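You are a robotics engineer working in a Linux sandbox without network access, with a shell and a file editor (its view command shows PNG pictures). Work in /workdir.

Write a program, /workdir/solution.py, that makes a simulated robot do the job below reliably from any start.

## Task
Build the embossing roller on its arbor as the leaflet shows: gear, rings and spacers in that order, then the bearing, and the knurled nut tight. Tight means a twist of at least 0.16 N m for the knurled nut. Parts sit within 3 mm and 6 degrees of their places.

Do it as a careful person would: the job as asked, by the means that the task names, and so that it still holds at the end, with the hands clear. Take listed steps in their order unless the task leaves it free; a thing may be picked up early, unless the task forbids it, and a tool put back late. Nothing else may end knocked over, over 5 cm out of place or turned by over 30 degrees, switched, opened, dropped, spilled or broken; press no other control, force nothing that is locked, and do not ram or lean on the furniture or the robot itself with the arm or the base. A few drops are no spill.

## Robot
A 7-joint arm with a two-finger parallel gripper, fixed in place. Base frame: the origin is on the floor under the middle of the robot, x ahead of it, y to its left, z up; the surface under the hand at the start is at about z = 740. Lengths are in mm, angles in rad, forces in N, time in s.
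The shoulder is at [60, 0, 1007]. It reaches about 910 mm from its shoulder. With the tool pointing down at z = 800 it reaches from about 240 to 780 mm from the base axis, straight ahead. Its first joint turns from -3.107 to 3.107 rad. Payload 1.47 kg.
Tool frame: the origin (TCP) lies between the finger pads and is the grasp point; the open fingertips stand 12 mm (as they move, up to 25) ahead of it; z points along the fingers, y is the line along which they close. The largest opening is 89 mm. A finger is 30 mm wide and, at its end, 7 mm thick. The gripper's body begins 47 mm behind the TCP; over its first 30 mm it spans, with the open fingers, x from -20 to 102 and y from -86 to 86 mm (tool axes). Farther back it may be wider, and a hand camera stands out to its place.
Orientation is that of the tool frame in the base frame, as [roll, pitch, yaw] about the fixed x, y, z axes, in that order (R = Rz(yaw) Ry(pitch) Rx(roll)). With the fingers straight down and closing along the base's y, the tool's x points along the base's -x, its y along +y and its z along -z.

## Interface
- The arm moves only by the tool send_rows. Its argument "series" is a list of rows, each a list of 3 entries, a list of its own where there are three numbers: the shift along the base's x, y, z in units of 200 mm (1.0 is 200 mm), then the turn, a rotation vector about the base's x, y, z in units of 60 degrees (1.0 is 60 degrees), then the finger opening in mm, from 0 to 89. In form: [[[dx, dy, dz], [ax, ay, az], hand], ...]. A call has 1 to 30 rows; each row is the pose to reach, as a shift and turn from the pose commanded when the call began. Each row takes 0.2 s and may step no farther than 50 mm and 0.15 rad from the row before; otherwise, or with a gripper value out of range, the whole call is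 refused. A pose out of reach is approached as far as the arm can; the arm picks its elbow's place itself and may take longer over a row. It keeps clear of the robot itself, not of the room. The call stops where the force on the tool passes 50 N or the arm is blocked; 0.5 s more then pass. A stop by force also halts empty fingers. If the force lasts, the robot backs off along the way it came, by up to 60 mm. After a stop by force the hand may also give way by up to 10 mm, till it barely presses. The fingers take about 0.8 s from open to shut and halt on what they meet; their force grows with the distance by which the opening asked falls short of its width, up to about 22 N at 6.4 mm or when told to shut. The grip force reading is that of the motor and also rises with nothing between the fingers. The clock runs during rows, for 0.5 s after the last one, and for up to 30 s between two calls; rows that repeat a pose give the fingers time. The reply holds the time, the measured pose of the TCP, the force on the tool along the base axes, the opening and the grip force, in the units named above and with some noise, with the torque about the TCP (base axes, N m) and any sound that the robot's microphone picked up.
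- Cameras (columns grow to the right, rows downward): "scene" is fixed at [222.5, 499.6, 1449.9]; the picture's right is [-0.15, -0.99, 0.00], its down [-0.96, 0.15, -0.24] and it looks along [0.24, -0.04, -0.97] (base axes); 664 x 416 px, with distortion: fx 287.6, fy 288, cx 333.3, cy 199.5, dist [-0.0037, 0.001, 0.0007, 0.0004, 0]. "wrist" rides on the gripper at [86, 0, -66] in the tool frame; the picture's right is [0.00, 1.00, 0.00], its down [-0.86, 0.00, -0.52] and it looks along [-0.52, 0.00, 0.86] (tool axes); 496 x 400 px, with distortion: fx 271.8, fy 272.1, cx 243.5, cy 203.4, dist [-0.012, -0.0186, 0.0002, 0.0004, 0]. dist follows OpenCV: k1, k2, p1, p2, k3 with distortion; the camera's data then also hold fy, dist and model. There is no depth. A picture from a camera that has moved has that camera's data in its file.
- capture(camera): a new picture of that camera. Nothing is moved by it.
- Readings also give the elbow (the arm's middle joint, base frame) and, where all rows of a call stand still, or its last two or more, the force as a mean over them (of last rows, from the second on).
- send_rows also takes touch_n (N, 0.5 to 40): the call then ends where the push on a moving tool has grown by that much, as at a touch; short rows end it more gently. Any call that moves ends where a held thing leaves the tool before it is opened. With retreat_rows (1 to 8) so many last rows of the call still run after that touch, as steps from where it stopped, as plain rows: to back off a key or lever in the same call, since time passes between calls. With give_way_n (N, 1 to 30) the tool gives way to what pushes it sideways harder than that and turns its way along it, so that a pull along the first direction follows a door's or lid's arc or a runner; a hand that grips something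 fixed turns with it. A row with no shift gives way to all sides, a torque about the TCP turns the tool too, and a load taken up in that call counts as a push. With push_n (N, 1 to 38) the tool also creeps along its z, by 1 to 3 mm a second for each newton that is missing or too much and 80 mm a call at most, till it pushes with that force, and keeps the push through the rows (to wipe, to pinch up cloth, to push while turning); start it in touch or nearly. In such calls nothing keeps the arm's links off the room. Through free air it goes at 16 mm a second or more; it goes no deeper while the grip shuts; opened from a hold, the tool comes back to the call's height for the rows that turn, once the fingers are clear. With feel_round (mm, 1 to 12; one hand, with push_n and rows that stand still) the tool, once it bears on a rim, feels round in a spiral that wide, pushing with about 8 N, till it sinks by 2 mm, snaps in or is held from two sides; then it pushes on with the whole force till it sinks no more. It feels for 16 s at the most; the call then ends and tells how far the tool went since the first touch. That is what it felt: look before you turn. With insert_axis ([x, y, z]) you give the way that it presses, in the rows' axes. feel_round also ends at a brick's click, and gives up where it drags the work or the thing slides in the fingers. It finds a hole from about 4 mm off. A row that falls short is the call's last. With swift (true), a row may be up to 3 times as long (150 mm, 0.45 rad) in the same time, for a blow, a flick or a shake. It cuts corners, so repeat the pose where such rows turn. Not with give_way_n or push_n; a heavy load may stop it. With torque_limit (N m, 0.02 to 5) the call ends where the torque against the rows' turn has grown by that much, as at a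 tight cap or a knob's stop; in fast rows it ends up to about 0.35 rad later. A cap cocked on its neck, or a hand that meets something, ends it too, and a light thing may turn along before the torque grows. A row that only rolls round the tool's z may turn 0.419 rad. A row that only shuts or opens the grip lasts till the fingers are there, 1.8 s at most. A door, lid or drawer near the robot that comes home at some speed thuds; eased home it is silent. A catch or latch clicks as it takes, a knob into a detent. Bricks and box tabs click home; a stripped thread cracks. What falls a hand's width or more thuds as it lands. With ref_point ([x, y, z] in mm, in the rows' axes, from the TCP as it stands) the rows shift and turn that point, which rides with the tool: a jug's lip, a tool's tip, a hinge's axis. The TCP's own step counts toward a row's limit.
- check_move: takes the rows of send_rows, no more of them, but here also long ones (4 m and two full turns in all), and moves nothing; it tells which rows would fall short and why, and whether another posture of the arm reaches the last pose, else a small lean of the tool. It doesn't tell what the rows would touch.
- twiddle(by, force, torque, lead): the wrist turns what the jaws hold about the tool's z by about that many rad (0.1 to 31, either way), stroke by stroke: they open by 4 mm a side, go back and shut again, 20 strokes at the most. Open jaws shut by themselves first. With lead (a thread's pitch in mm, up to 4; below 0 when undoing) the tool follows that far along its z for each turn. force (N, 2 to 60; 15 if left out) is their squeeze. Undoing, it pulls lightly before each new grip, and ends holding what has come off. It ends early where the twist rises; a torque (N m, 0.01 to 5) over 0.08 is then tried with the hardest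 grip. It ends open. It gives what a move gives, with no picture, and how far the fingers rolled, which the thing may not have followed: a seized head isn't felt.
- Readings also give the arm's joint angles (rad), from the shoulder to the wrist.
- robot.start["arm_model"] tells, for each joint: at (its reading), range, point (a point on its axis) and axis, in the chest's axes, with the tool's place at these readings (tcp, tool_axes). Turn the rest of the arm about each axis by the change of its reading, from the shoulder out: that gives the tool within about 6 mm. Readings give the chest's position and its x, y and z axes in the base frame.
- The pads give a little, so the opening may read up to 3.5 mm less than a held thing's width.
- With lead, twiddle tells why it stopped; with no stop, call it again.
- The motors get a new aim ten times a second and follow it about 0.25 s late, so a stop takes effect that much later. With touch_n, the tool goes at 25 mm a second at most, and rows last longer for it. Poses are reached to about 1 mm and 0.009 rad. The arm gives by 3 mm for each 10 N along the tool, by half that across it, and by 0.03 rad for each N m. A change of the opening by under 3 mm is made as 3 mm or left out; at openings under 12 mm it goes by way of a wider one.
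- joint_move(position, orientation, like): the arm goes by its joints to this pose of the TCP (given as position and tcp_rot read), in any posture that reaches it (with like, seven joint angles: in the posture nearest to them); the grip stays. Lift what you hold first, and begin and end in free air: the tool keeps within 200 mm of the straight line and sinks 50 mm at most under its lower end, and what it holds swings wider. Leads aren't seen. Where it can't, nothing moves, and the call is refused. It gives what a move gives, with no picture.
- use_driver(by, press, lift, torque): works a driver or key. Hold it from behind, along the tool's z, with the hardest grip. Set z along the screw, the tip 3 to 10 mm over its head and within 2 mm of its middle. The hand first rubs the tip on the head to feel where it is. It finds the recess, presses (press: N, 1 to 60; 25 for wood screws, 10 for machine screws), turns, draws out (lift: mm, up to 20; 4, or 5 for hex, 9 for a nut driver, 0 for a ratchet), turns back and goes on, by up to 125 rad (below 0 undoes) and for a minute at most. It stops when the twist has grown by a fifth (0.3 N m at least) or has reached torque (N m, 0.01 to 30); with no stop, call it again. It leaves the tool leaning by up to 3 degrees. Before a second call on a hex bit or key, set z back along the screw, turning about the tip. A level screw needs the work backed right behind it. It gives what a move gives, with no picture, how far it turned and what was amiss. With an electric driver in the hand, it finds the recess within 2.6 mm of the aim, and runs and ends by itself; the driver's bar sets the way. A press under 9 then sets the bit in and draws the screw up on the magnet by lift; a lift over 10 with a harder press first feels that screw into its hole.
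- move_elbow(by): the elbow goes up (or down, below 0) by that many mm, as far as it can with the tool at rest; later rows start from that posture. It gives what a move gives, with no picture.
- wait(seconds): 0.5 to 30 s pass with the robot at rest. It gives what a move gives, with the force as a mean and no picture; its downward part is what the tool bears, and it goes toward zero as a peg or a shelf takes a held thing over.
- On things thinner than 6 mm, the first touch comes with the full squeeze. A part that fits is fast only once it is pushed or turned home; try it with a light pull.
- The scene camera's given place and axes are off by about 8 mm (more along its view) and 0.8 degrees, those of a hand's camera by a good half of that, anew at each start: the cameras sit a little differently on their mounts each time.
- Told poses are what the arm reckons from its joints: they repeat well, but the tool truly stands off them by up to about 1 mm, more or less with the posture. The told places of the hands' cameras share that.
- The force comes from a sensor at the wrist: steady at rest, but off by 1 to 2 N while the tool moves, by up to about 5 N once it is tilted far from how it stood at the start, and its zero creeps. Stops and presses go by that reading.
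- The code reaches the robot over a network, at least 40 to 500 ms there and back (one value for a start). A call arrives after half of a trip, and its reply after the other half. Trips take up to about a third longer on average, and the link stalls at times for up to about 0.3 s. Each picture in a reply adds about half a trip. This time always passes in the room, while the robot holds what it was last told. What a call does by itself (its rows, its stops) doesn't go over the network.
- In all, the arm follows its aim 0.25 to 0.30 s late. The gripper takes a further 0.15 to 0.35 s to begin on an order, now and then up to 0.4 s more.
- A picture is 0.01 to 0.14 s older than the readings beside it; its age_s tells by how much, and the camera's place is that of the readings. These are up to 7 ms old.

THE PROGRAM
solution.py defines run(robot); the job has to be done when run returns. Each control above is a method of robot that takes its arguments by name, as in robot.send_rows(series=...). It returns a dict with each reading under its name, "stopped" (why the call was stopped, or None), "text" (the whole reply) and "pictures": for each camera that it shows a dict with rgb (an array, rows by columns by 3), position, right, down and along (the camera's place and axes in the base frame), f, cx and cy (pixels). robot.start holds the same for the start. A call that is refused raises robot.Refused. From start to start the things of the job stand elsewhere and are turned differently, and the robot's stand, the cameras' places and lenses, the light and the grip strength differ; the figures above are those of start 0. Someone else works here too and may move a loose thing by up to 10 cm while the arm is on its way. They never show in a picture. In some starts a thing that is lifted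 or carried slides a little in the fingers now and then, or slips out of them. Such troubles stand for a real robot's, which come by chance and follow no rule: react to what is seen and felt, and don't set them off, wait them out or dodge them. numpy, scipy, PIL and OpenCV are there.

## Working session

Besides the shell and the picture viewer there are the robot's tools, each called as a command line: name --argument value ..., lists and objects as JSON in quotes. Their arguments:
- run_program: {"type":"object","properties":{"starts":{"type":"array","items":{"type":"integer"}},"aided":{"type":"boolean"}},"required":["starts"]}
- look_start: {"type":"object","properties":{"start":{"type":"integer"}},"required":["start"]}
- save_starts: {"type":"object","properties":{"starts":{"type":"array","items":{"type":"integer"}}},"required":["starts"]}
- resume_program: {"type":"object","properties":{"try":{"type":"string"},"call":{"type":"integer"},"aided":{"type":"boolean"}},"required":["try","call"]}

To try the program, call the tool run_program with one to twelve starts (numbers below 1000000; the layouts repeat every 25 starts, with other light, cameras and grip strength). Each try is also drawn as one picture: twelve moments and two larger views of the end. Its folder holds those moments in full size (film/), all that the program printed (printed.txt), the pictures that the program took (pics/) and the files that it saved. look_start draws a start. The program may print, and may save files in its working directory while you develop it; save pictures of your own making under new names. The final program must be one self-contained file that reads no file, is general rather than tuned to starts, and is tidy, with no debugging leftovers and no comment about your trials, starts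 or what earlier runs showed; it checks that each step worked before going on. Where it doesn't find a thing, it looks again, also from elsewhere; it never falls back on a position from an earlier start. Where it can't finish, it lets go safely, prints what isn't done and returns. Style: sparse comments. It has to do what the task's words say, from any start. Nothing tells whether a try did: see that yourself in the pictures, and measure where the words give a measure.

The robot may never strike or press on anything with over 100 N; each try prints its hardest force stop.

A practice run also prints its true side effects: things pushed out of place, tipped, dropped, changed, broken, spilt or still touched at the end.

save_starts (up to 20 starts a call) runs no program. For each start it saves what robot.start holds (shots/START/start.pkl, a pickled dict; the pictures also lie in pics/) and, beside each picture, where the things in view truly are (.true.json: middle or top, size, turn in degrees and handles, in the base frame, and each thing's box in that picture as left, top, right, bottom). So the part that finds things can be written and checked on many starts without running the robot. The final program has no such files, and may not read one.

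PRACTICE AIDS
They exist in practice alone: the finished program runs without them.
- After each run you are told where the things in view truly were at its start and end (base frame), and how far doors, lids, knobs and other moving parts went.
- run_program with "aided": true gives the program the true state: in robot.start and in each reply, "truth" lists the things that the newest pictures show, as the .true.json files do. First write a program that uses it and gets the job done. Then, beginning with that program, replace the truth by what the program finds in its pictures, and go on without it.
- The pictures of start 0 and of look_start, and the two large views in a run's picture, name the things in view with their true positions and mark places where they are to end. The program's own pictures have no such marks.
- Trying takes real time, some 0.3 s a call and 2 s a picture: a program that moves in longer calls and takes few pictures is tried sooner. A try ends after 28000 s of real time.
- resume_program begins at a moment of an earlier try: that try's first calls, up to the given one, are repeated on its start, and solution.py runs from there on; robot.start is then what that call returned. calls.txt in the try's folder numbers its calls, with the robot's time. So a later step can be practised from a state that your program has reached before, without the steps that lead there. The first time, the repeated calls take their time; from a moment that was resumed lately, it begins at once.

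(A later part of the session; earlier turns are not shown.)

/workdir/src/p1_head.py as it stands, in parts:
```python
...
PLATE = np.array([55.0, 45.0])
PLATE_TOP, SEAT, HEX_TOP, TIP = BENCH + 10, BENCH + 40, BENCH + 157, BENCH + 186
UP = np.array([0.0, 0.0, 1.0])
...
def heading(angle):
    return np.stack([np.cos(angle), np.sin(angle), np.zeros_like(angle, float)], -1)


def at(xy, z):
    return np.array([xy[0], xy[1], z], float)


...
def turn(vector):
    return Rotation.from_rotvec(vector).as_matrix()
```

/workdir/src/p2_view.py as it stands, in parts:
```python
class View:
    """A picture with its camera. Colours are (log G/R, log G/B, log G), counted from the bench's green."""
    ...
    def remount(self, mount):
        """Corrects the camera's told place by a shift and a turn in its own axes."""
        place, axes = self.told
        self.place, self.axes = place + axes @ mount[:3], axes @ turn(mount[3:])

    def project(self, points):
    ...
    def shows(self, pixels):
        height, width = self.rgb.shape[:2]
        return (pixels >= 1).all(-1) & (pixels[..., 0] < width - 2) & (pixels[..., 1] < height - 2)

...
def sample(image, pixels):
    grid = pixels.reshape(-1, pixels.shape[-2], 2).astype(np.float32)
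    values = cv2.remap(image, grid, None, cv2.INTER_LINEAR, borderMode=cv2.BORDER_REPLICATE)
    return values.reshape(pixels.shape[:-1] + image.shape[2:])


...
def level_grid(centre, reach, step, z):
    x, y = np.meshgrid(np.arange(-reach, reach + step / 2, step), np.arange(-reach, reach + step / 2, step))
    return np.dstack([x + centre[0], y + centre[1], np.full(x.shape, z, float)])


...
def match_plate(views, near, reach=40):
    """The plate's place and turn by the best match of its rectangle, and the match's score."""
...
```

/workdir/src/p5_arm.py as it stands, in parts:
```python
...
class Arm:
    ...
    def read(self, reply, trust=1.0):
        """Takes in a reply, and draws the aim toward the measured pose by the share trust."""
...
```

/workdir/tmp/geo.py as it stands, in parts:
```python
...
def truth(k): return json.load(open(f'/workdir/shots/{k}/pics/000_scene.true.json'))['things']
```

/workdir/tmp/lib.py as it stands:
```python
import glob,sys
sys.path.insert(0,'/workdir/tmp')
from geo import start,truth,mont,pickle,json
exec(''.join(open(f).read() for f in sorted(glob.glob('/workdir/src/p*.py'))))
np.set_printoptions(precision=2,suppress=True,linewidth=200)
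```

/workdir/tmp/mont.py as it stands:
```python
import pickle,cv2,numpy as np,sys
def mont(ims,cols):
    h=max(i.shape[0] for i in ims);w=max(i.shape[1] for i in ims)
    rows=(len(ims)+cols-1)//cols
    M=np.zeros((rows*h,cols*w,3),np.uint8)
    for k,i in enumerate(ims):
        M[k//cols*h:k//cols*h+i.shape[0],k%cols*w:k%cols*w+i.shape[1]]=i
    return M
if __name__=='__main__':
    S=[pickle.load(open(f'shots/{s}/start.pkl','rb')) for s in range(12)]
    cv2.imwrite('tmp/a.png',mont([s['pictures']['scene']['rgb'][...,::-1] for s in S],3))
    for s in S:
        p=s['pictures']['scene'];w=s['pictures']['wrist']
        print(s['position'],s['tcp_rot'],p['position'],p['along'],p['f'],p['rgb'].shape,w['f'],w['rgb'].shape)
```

```bash
cd /workdir; cat runs/006_start2/solution.py
```

```text
import numpy as np, pickle, time
from scipy.spatial.transform import Rotation as Rot
np.set_printoptions(precision=2,suppress=True,linewidth=200)
def wrap(a,p=2*np.pi): return (a+p/2)%p-p/2
def pose(r): return np.array(r['position'],float), Rot.from_euler('xyz',r['tcp_rot']).as_matrix()
def tool(yaw,tilt=0):
    return (Rot.from_euler('z',yaw)*Rot.from_euler('y',-tilt)).as_matrix()@np.diag([1.,-1,-1])
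def az(p): return np.arctan2(p[1],p[0]-60)
class A:
    def __init__(s,robot):
        s.robot=robot;s.r=robot.start;s.p,s.R=pose(s.r);s.w=89;s.log=[]
    def send(s,poses,tag='',**kw):
        for i in range(0,len(poses),30):
            ch=poses[i:i+30]
            rows=[[((p-s.p)/200).tolist(),(Rot.from_matrix(R@s.R.T).as_rotvec()/(np.pi/3)).tolist(),float(s.w)] for p,R in ch]
            s.r=s.robot.send_rows(series=rows,**kw);s.p,s.R=ch[-1]
            s.show(tag)
            if s.r['stopped']: s.p,s.R=pose(s.r);break
    def show(s,tag=''):
        p1,R1=pose(s.r);r=s.r
        extra=[l for l in r['text'].split('\n') if l.split(':')[0] not in ('time','position','tcp_rot','force','moment','width','grip_force','joint angles','elbow','chest position','chest axes',"joints allow a turn about the tool's z of")]
        print(tag,r['time'],p1,'e',(p1-s.p),Rot.from_matrix(R1@s.R.T).as_rotvec()*1000,'F',r['force'],r['moment'],r['width'],r['grip_force'],[e[:150] for e in extra if not e.startswith('mean')] or '')
    def go(s,p,R=None,w=None,step=40,hold=0,tag='',**kw):
        R=s.R if R is None else R; s.w=s.w if w is None else w
        d=np.array(p,float)-s.p;a=Rot.from_matrix(R@s.R.T).as_rotvec()
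        n=max(1,int(np.ceil(max(np.linalg.norm(d)/step,np.linalg.norm(a)/.14))))
        P=[(s.p+d*k/n,Rot.from_rotvec(a*k/n).as_matrix()@s.R) for k in range(1,n+1)]
        s.send(P+P[-1:]*hold,tag,**kw)
    def fly(s,p,yaw,tilt=0,w=None):
        s.w=s.w if w is None else w
        p=np.array(p,float);y0=np.arctan2(-s.R[0,1]*-1,-s.R[1,1]);t0=np.arcsin(s.R[2,0])
        y0=np.arctan2(s.R[0,1],-s.R[1,1])
        y1=y0+(az(p)+wrap(yaw-az(p)))-(az(s.p)+wrap(y0-az(s.p)))
        n=max(1,int(np.ceil(max(np.linalg.norm(p-s.p)/40,np.hypot(y1-y0,tilt-t0)/.14))))
        s.send([(s.p+(p-s.p)*k/n,tool(y0+(y1-y0)*k/n,t0+(tilt-t0)*k/n)) for k in range(1,n+1)],'fly')
    def snap(s,name,cam='wrist'):
        r=s.robot.capture(camera=cam);r['reading']=s.r;s.log.append((name,r));return r
    def save(s): pickle.dump(s.log,open('log.pkl','wb'))
ORDER=['drive gear','brass dot ring','black spacer','steel quilting ring','red spacer','blued wave ring','red spacer','steel quilting ring','black spacer','brass dot ring','ball bearing','knurled nut']
def ahead(w): return np.interp(w,[10,32,44,56,66,89],[25.3,25.1,24,22.1,20.2,12.5])
def run(robot):
    a=A(robot);ar=np.array([460.2,350.1,0]);Z=np.array([0,0,1.])
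    errs=[(0,0,0),(1,0,0),(0,0,3),(0,0,6),(1.5,0,0),(0,0,0),(0,0,12),(2.5,0,0),(0,0,0),(0,0,0),(0,0,0),(0,0,0)]
    known={i:t for i,t in enumerate(robot.start['truth'])}
    def find(name,c):
        T=[t for t in a.snap('look')['truth'] if t['name']==name and t['centre'][2]<760]
        return min(T,key=lambda t:np.hypot(*(np.array(t['centre'])-c)[:2]))
    for i,name in enumerate(ORDER):
        t=known[i];print('=====',name,errs[i])
        c=np.array(t['centre'],float);D=t['size'][0];c[2]=0
        if np.hypot(c[0]-60,c[1])>715:
            y=az(c);u=np.array([np.cos(y),np.sin(y),0]);tilt=0.5;zt=tool(y,tilt)[:,2]
            a.fly(c-u*40+960*Z,y,tilt,w=D+20)
            zc=740+2+ahead(D)*np.cos(tilt)+15*np.sin(tilt);g=c+zc*Z-u*15*np.sin(tilt)
            a.go(g+50*Z);a.snap('far');a.go(g,step=10,touch_n=4);a.go(a.p,w=0,hold=5);a.snap('farheld')
            a.go(g+30*Z,step=10);a.go(g+30*Z-u*100+[-50,0,0]);a.go(a.p-30*Z,step=5,touch_n=4);a.go(a.p,w=D+20,hold=3);a.go(a.p+200*Z)
            c=c-u*100+[-50,0,0]
        v=c-ar;y=np.arctan2(v[1],v[0])
        if abs(wrap(y-az(c)))>2.5: y=az(c)+2.5*np.sign(wrap(y-az(c)))
        a.fly(c+960*Z,y,w=D+18)
        for k in range(4):
            a.go(c+800*Z);t=find(name,c);c1=np.array(t['centre'],float);c1[2]=0
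            if np.linalg.norm(c1-c)<1.5: break
            c=c1
        zg=740+ahead(D)+1.5
        a.go(c+zg*Z,step=10,hold=1,tag='down');a.snap('pre')
        a.go(a.p,w=0,tag='grip');a.snap('grip')
        a.go(c+970*Z,tag='lift')
        dy=wrap(np.radians(-(t['yaw']+30)),np.pi/3)
        y2=az(ar)+wrap(y+dy-az(ar),np.pi/3)+np.radians(errs[i][2])
        e=np.array([errs[i][0],errs[i][1],0])
        a.fly(ar+e+962*Z,y2);a.snap('held')
        if name=='knurled nut':
            a.go(ar+925*Z,step=2,touch_n=4,tag='nut');a.snap('nut')
            for k in range(3):
                a.r=robot.twiddle(by=31,force=15,torque=0.25,lead=1.5);a.p,a.R=pose(a.r);a.show('tw');print(a.r['text']);a.snap('tw')
                if a.r['stopped']: break
        else:
            a.go(ar+e+930*Z,step=3,touch_n=4,tag='tip')
            if not a.r['stopped']: a.go(ar+e+883*Z,step=3,touch_n=8,tag='hex')
            a.go(a.p,hold=2,tag='hold');a.snap('in')
            if a.p[2]>900 and i<7:
                a.go(a.p,hold=3,push_n=8,give_way_n=2,tag='push');a.p,a.R=pose(a.r)
                if a.p[2]>905:
                    a.go(a.p,tool(y2-np.radians(errs[i][2])),push_n=8,give_way_n=2,hold=4,tag='turn');a.p,a.R=pose(a.r)
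        a.go(a.p,w=D+16,hold=2,tag='open')
        a.go([a.p[0],a.p[1],962]);r=a.snap('after')
        print([(t['name'],t['centre'],t['yaw'],t['tilt']) for t in r['truth'] if t['centre'][2]>760][-1:])
    a.save()
```

View /workdir/start0/pics/000_scene.png

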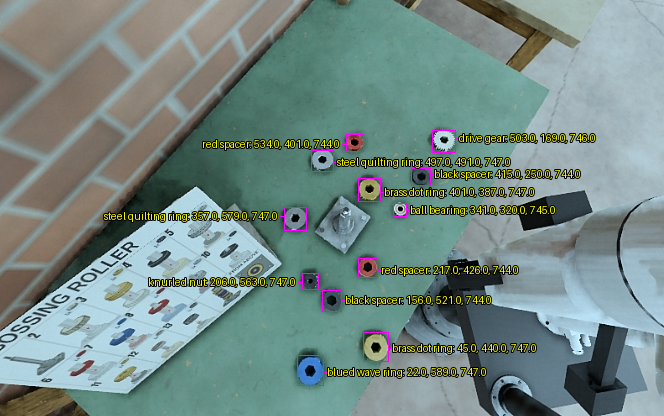

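```bash
cd /workdir; cat tmp/geo.py; python3 - <<'E'
exec(open('tmp/lib.py').read())
L=pickle.load(open('runs/008_start7/log.pkl','rb'))
print([l[0] for l in L])
ims=[l[1]['rgb'] for l in L]
cv2.imwrite('tmp/a.png',mont(ims[:12],4)[...,::-1]) if True else 0
print(truth(7))
E
```

```text
import pickle,cv2,numpy as np,json
from mont import mont
def proj(p,X):
    X=np.asarray(X,float);d=X-np.asarray(p['position'])
    z=d@np.asarray(p['along']);x=d@np.asarray(p['right'])/z;y=d@np.asarray(p['down'])/z
    k1,k2,p1,p2,k3=p['dist'];r2=x*x+y*y;g=1+k1*r2+k2*r2*r2+k3*r2**3
    u=p['f']*(x*g+2*p1*x*y+p2*(r2+2*x*x))+p['cx'];v=p['fy']*(y*g+p1*(r2+2*y*y)+2*p2*x*y)+p['cy']
    bad=(z<=0)|(r2>3.5)
    return np.stack([np.where(bad,-1e4,u),np.where(bad,-1e4,v)],-1)
def ray(p,uv):
    K=np.array([[p['f'],0,p['cx']],[0,p['fy'],p['cy']],[0,0,1.]])
    n=cv2.undistortPoints(np.array(uv,float).reshape(-1,1,2),K,np.array(p['dist'],float)).reshape(-1,2)
    return n[:,:1]*np.array(p['right'])+n[:,1:]*np.array(p['down'])+np.array(p['along'])
def hit(p,uv,z):
    d=ray(p,uv);o=np.array(p['position']);return o+d*((z-o[2])/d[:,2])[:,None]
def rect(p,x0,x1,y0,y1,z,s):
    xs=np.arange(x0,x1,s);ys=np.arange(y1,y0,-s)
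    X,Y=np.meshgrid(xs,ys);uv=proj(p,np.stack([X,Y,np.full_like(X,z,dtype=float)],-1)).astype(np.float32)
    return cv2.remap(p['rgb'],uv[...,0],uv[...,1],cv2.INTER_CUBIC)
def start(k): return pickle.load(open(f'/workdir/shots/{k}/start.pkl','rb'))
def truth(k): return json.load(open(f'/workdir/shots/{k}/pics/000_scene.true.json'))['things']
['s0', 's', 's', 'a', 'a', 'a', 'a', 'a', 'high', 'low', 'high', 'low', 'high', 'low', 'high', 'low']
[{'name': 'drive gear', 'centre': [368.0, -385.0, 746.0], 'size': [58.0, 58.0, 12.0], 'yaw': -139.0, 'tilt': 0, 'foot_top_z': [740.0, 752.0], 'box': [353, 226, 378, 251]}, {'name': 'brass dot ring', 'centre': [371.0, -589.0, 747.0], 'size': [56.0, 56.0, 14.0], 'yaw': -153.0, 'tilt': 0, 'foot_top_z': [740.0, 754.0], 'box': [284, 278, 308, 303]}, {'name': 'black spacer', 'centre': [286.0, -605.0, 744.0], 'size': [44.0, 44.0, 9.0], 'yaw': -93.0, 'tilt': 0, 'foot_top_z': [740.0, 749.0], 'box': [261, 254, 280, 273]}, {'name': 'steel quilting ring', 'centre': [224.0, -324.0, 747.0], 'size': [56.0, 56.0, 14.0], 'yaw': -121.0, 'tilt': 0, 'foot_top_z': [740.0, 754.0], 'box': [341, 168, 363, 189]}, {'name': 'red spacer', 'centre': [522.0, -497.0, 744.0], 'size': [44.0, 44.0, 9.0], 'yaw': 150.0, 'tilt': 0, 'foot_top_z': [740.0, 749.0], 'box': [357, 312, 377, 334]}, {'name': 'blued wave ring', 'centre': [568.0, -593.0, 747.0], 'size': [56.0, 56.0, 14.0], 'yaw': -122.0, 'tilt': 0, 'foot_top_z': [740.0, 754.0], 'box': [331, 354, 357, 385]}, {'name': 'red spacer', 'centre': [174.0, -469.0, 744.0], 'size': [44.0, 44.0, 9.0], 'yaw': -44.0, 'tilt': 0, 'foot_top_z': [740.0, 749.0], 'box': [285, 186, 302, 204]}, {'name': 'steel quilting ring', 'centre': [341.0, -270.0, 747.0], 'size': [56.0, 56.0, 14.0], 'yaw': -123.0, 'tilt': 0, 'foot_top_z': [740.0,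 754.0], 'box': [385, 193, 408, 215]}, {'name': 'black spacer', 'centre': [496.0, -419.0, 744.0], 'size': [44.0, 44.0, 9.0], 'yaw': 42.0, 'tilt': 0, 'foot_top_z': [740.0, 749.0], 'box': [377, 283, 396, 303]}, {'name': 'brass dot ring', 'centre': [268.0, -461.0, 747.0], 'size': [56.0, 56.0, 14.0], 'yaw': 93.0, 'tilt': 0, 'foot_top_z': [740.0, 754.0], 'box': [306, 211, 328, 234]}, {'name': 'ball bearing', 'centre': [475.0, -285.0, 745.0], 'size': [32.0, 32.0, 10.0], 'yaw': -54.0, 'tilt': 0, 'foot_top_z': [740.0, 750.0], 'box': [418, 244, 433, 258]}, {'name': 'knurled nut', 'centre': [568.0, -404.0, 747.0], 'size': [36.0, 36.0, 14.0], 'yaw': 52.0, 'tilt': 0, 'foot_top_z': [740.0, 754.0], 'box': [403, 307, 420, 325]}]
```

View /workdir/tmp/a.png

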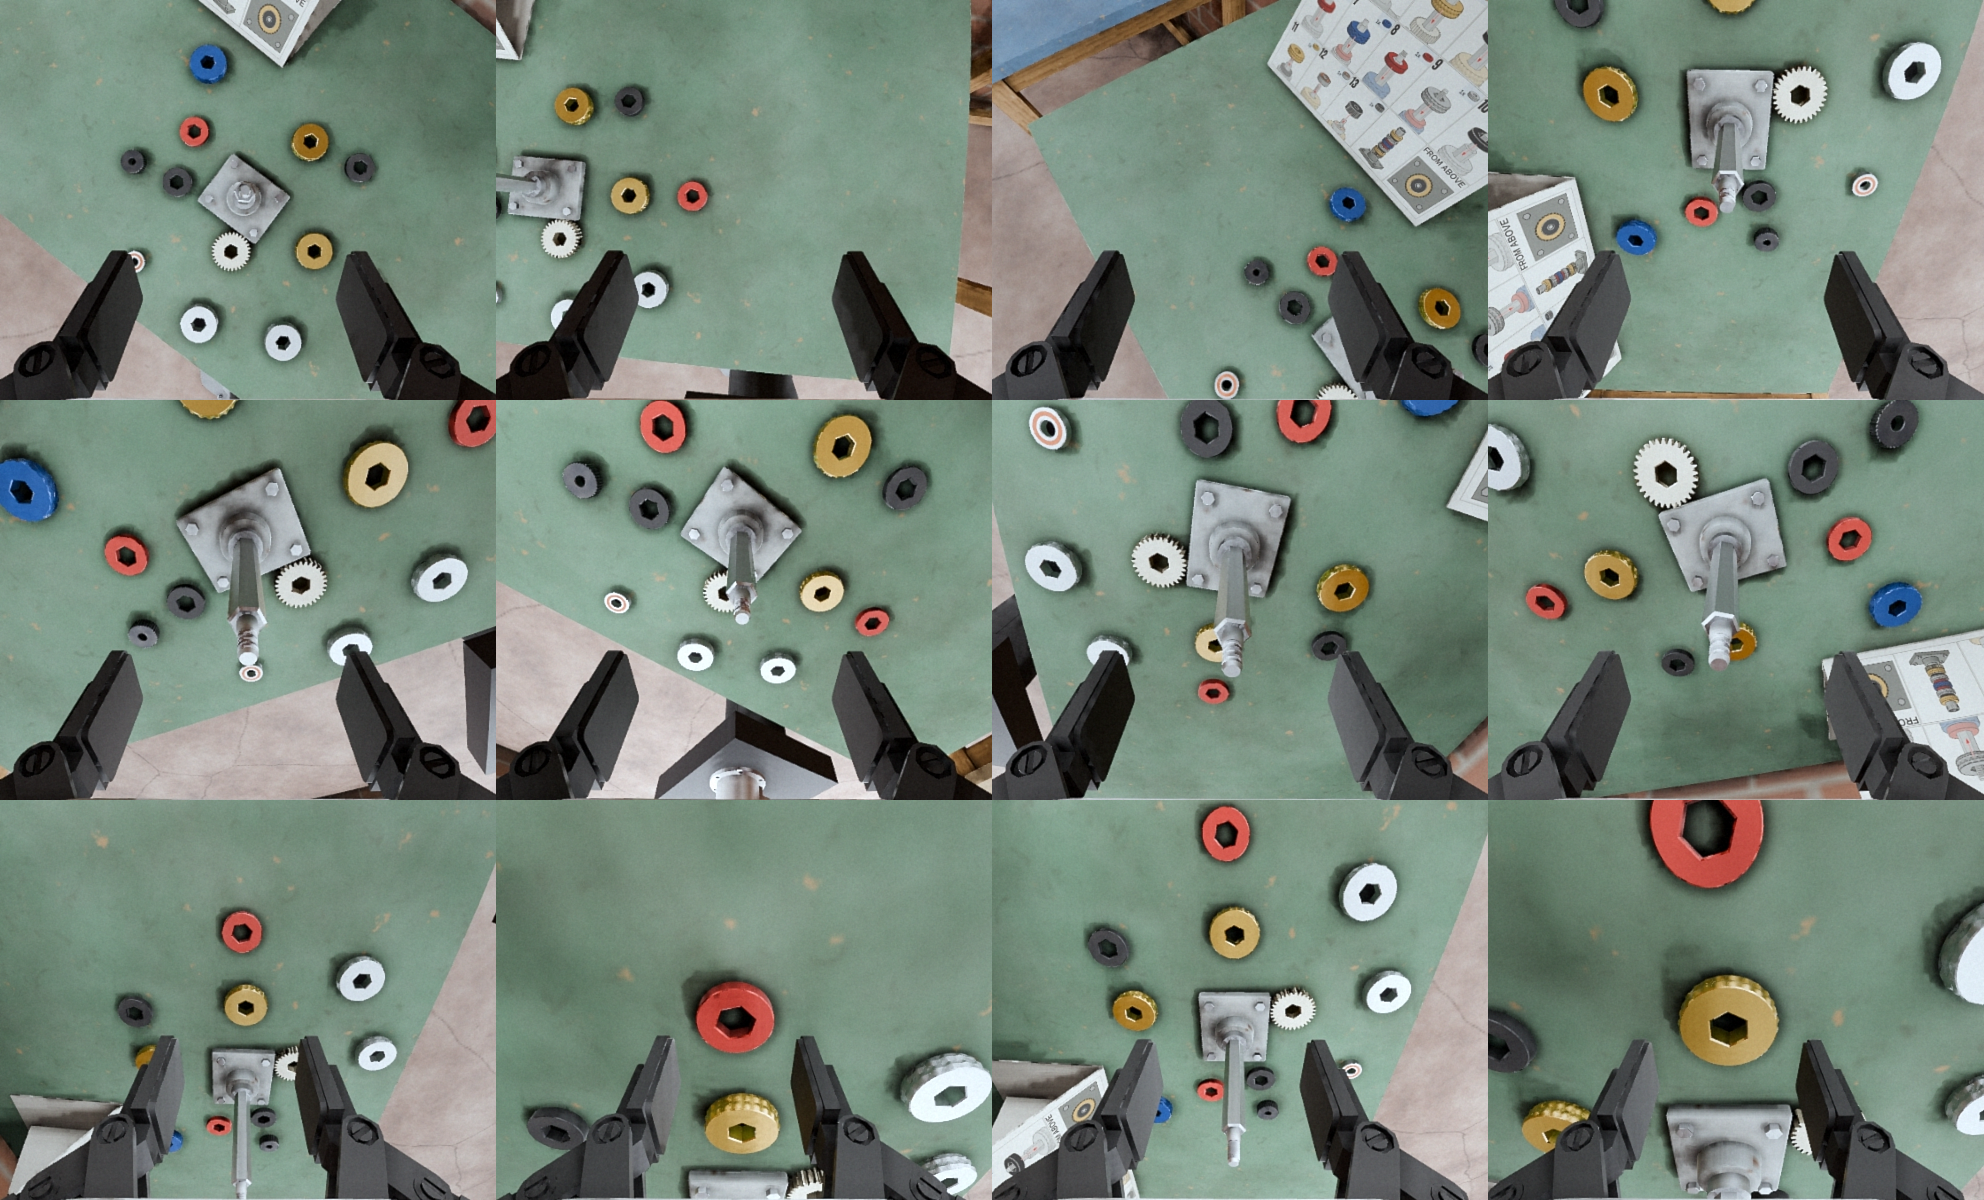

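```bash
cd /workdir; python3 - <<'E'
exec(open('tmp/lib.py').read())
ims=[]
for k in (23,7,5,10):
    L=pickle.load(open(f'runs/008_start{k}/log.pkl','rb'))
    for l in L:
        if l[0]=='a':
            im=l[1]['rgb'];v=View(l[1]);p=np.array(l[3]['position']);u=v.project(at(p,910)[None])[0].astype(int)
            ims.append(cv2.resize(im[u[1]-50:u[1]+50,u[0]-50:u[0]+50],None,fx=3.6,fy=3.6,interpolation=cv2.INTER_CUBIC))
cv2.imwrite('tmp/a.png',mont(ims,5)[...,::-1])
E
```

```text
(no output)
```

View /workdir/tmp/a.png

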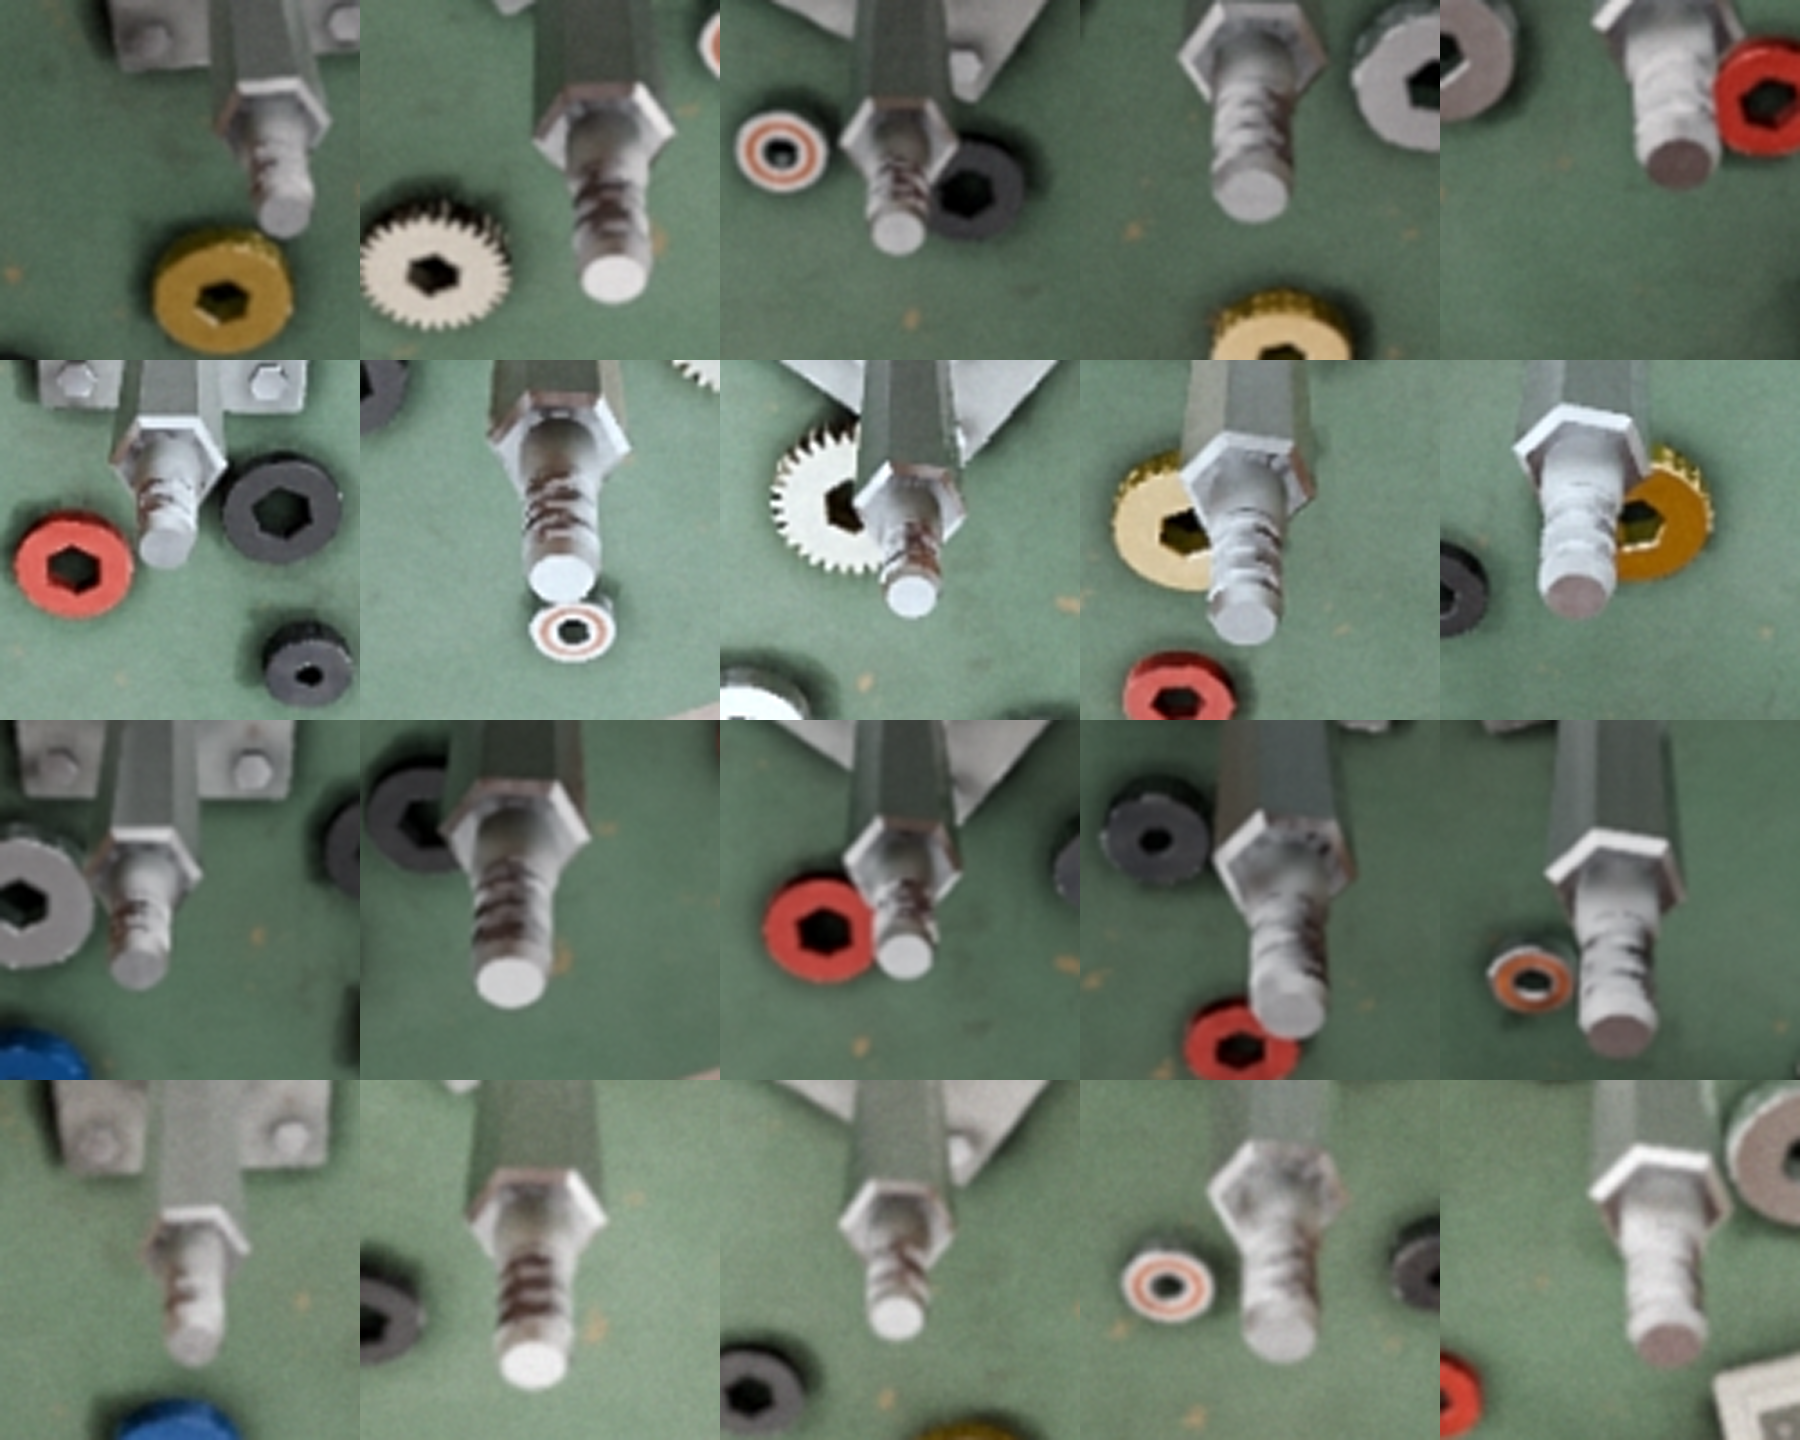

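```bash
cd /workdir; cat > src/p3_fit.py <<'E'
def ring(radius, z, count=24):
    """Points of a level circle round the z axis, and their outward directions."""
    out = heading(np.arange(count) * 2 * np.pi / count)
    return radius * out + z * UP, out


def polygon(half_widths, half_lengths, z, count):
    """Points on the sides of a level polygon whose first side faces x, and their outward directions."""
    out = heading(np.arange(len(half_widths)) * 2 * np.pi / len(half_widths))
    along = np.cross(UP, out) * np.array(half_lengths)[:, None]
    points = (out * np.array(half_widths)[:, None])[:, None] + along[:, None] * np.linspace(-1, 1, count)[:, None]
    return points.reshape(-1, 3) + z * UP, np.repeat(out, count, 0)


def arbor_outlines(eye):
    """Edges of the plate and of the top as seen from eye: points, tangents, outward ways, in the arbor's axes."""
    sight = -eye * [1, 1, 0] / np.hypot(*eye[:2])
    side = np.cross(UP, sight)

    def level(points, out, keep):
        return np.stack([points[keep], np.cross(UP, out[keep]), out[keep]])

    points, out = polygon(PLATE[[0, 1, 0, 1]] - 0.4, PLATE[[1, 0, 1, 0]] - 6, PLATE_TOP, 12)
    unhidden = (np.abs(points @ side) > 22) | (points @ sight < 0)
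    plate = level(points, out, unhidden & (((points - eye) * out).sum(1) > 5))
    points, out = polygon([9.4] * 6, [4.0] * 6, HEX_TOP - 0.5, 5)
    shoulder = level(points, out, (np.abs(points @ side) > 7.5) | (points @ sight < 0))
    points, out = ring(4.3, TIP, 32)
    tip = level(points, out, out @ sight > 0.3)
    pin = np.array([[4.9 * way + z * UP, UP, way] for way in (side, -side) for z in np.linspace(TIP - 14, TIP - 4, 6)])
    return plate, np.concatenate([shoulder, tip, pin.transpose(1, 0, 2)], 1)


def drawn(view, points, tangents, outward):
    """An outline's pixels and its outward normals in the picture."""
    pixels = view.project(points)
    normals = (view.project(points + 0.2 * tangents) - pixels)[:, ::-1] * [1, -1]
    normals /= np.linalg.norm(normals, axis=1, keepdims=True) + 1e-9
    return pixels, normals * np.sign((normals * (view.project(points + 0.2 * outward) - pixels)).sum(1))[:, None]


def shift_to_edges(image, pixels, normals, span):
    """Shifts an outline as a whole to where the image falls off most across it."""
    moved = pixels + level_grid((0, 0), span, 1.0, 0)[..., :2].reshape(-1, 1, 2)
    fall = np.tanh((sample(image, moved - 1.5 * normals) - sample(image, moved + 1.5 * normals)) / 25)
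    best = fall.mean(1).argmax()
    return moved[best], np.clip(fall[best], 0, 1)


def snap_to_edges(image, pixels, normals, span):
    """Moves each point of an outline to the steepest fall of the image within span pixels."""
    steps = np.arange(-span - 1, span + 1.01, 0.125)
    profile = sample(image, pixels[:, None] + normals[:, None] * steps[:, None])
    fall = -8 * ndimage.gaussian_filter1d(profile, 4, axis=1, order=1, mode="nearest")[:, 8:-8]
    best = fall.argmax(1)
    strength = fall.max(1) * (best > 0) * (best < fall.shape[1] - 1)
    return pixels + normals * steps[8:-8][best][:, None], np.clip(strength / 15, 0, 1)


def fit_arbor(views, guess):
    """Fits the arbor's x, y and turn together with the wrist camera's mounting error to views from all round."""
    def misses(x):
        errors = []
        for view, points, marks, normals, weights in found:
            view.remount(x[3:9])
            pixels = view.project(points @ turn(x[2] * UP).T + at(x, 0))
            errors.append((((pixels - marks) * normals).sum(1) + x[9]) * weights)
        return np.concatenate(errors + [(x - prior) / spread])

    x = prior = np.concatenate([guess, np.zeros(7)])
    spread = np.array([20, 20, 0.3, 3, 3, 4, 0.008, 0.008, 0.008, 0.3]) * 3
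    for search, span in ((shift_to_edges, 32), (shift_to_edges, 8), (snap_to_edges, 3), (snap_to_edges, 2),
                         (snap_to_edges, 2)):
        found, spin = [], turn(x[2] * UP)
        for view in views:
            view.remount(x[3:9])
            greyness = cv2.GaussianBlur(view.rgb @ np.float32([1, -1, 1]), (0, 0), 0.5)
            for points, tangents, outward in arbor_outlines((view.place - at(x, 0)) @ spin):
                pixels, normals = drawn(view, points @ spin.T + at(x, 0), tangents @ spin.T, outward @ spin.T)
                marks, weights = search(greyness, pixels, normals, span)
                found.append((view, points, marks, normals, weights * view.shows(marks)))
        x = least_squares(misses, x, x_scale=spread, loss="cauchy", f_scale=min(span / 5, 2)).x
    weights = np.concatenate([entry[4] for entry in found])
    agreeing = (np.abs(misses(x)[:len(weights)]) < 0.8) & (weights > 0.3)
    on_top = np.concatenate([entry[1][:, 2] > SEAT for entry in found])
    return x[:3], x[3:9], min(agreeing[on_top].mean(), agreeing[~on_top].mean())


E
python3 - <<'E'
exec(open('tmp/lib.py').read())
import time,itertools
old=pickle.load(open('tmp/mo.pkl','rb'));mo={}
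for k in (0,2,4,5,7,8,10,21,23,24):
    L=pickle.load(open(f'runs/00{7 if k==2 else 8}_start{k}/log.pkl','rb'))
    A=[l for l in L if l[0]=='a']
    g,sc=match_plate([View(L[0][1])],np.array(A[0][3]['position'][:2]))
    t=time.time();ar,m,q=fit_arbor([View(l[1]) for l in A],g);mo[k]=(ar,m)
    print(k,g,ar,m[:3],m[3:]*1e3,round(q,2),round(time.time()-t,1),'old',old[k][0]-ar if k in old else '')
    D=[]
    for sub in ((0,2,4),(1,2,3),(0,1,3,4),(0,1,2),(2,3,4)):
        a2,m2,q=fit_arbor([View(A[i][1]) for i in sub],g);D.append((a2-ar)[:2])
    print('    ',np.array(D).ravel())
pickle.dump(mo,open('tmp/mo.pkl','wb'))
E
```

```text
0 [324.3  467.9    2.34] [324.43 467.23   2.36] [ 3.54  2.11 -5.27] [ 7.09 -5.7  -2.21] 0.74 0.3 old [-0.04  0.03  0.  ]
     [-0.05 -0.07  0.    0.21  0.01 -0.08 -0.2   0.12  0.49  0.13]
2 [460.   350.1    1.57] [459.22 349.8    1.57] [ 0.52  0.18 -3.29] [-2.1  -1.76 -1.69] 0.74 0.3 old [-0.06 -0.05 -0.  ]
     [-0.05  0.07  0.07 -0.03  0.01 -0.06  0.    0.17  0.06  0.04]
4 [458.2  250.1    1.57] [460.04 250.78   1.58] [-1.13 -1.5  -0.86] [2.27 8.33 3.16] 0.86 0.3 old [-0.04  0.01 -0.  ]
     [ 0.04  0.   -0.01 -0.02 -0.01 -0.01  0.03 -0.01 -0.01  0.  ]
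5 [455.   300.3    1.57] [460.23 299.6    1.58] [ 0.83 -1.29 -1.77] [7.24 8.65 1.78] 0.83 0.3 old [-0.09 -0.04 -0.  ]
     [ 0.04 -0.01  0.04  0.01 -0.    0.   -0.02 -0.05  0.   -0.  ]
7 [ 403.4 -460.9    0. ] [ 399.81 -459.49   -0.  ] [ 1.62  2.21 -9.45] [-2.86  3.09 -2.68] 0.8 0.3 old [ 0.11 -0.01 -0.  ]
     [ 0.12  0.11 -0.19  0.04 -0.   -0.05 -0.29  0.25  0.2   0.23]
8 [564.   353.4    1.57] [559.61 350.77   1.56] [-1.62  4.43 -4.05] [-4.28 -0.15 -0.58] 0.83 0.3 old [-0.08 -0.   -0.  ]
     [ 0.08  0.14 -0.02 -0.22  0.01 -0.03 -0.04 -0.14 -0.12  0.16]
10 [509.5  296.2    1.57] [509.9  299.55   1.57] [-1.58 -1.81 -5.82] [ 1.24 -1.04  1.3 ] 0.84 0.3 old [-0.06  0.14 -0.  ]
     [ 0.12  0.06  0.05 -0.17 -0.01  0.03  0.06  0.03 -0.08 -0.01]
21 [459.7  304.2    1.57] [459.97 300.77   1.57] [ 3.68  2.44 -6.31] [ 0.42 -1.78  0.7 ] 0.84 0.3 old [0.12 0.03 0.  ]
     [-0.04  0.08 -0.09  0.12  0.02 -0.04 -0.11  0.03  0.18  0.09]
23 [568.5  295.7    1.57] [559.69 299.09   1.57] [-6.61  5.06 -0.39] [-2.59 -1.18  0.73] 0.77 0.3 old [-0.27 -0.33  0.01]
     [ 0.05 -0.06  0.02  0.05 -0.07  0.01  0.04  0.09 -0.01 -0.04]
24 [ 403.1 -413.5    0. ] [ 401.47 -410.97   -0.  ] [-3.42  0.22 -1.3 ] [-1.3   8.47  0.94] 0.79 0.3 old [ 0.29 -0.45 -0.  ]
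     [-0.07 -0.14  0.11  0.   -0.12  0.14  0.19 -0.05 -0.09 -0.23]
```

```bash
cd /workdir; python3 - <<'E'
exec(open('tmp/lib.py').read())
L=pickle.load(open('runs/006_start2/log.pkl','rb'))
print([l[0] for l in L])
ims=[]
for n,r in L:
    if n in('grip','held'):
        im=r['pictures']['wrist']['rgb']
        ims.append(cv2.resize(im[190:350,150:340],None,fx=1.7,fy=1.7,interpolation=cv2.INTER_CUBIC))
cv2.imwrite('tmp/a.png',mont(ims,6)[...,::-1])
E
```

```text
['look', 'pre', 'grip', 'held', 'in', 'after', 'look', 'pre', 'grip', 'held', 'in', 'after', 'look', 'pre', 'grip', 'held', 'in', 'after', 'look', 'pre', 'grip', 'held', 'in', 'after', 'look', 'pre', 'grip', 'held', 'in', 'after', 'far', 'farheld', 'look', 'pre', 'grip', 'held', 'in', 'after', 'look', 'pre', 'grip', 'held', 'in', 'after', 'look', 'look', 'pre', 'grip', 'held', 'in', 'after', 'look', 'pre', 'grip', 'held', 'in', 'after', 'look', 'pre', 'grip', 'held', 'in', 'after', 'look', 'pre', 'grip', 'held', 'in', 'after', 'look', 'pre', 'grip', 'held', 'nut', 'tw', 'tw', 'tw', 'after']
```

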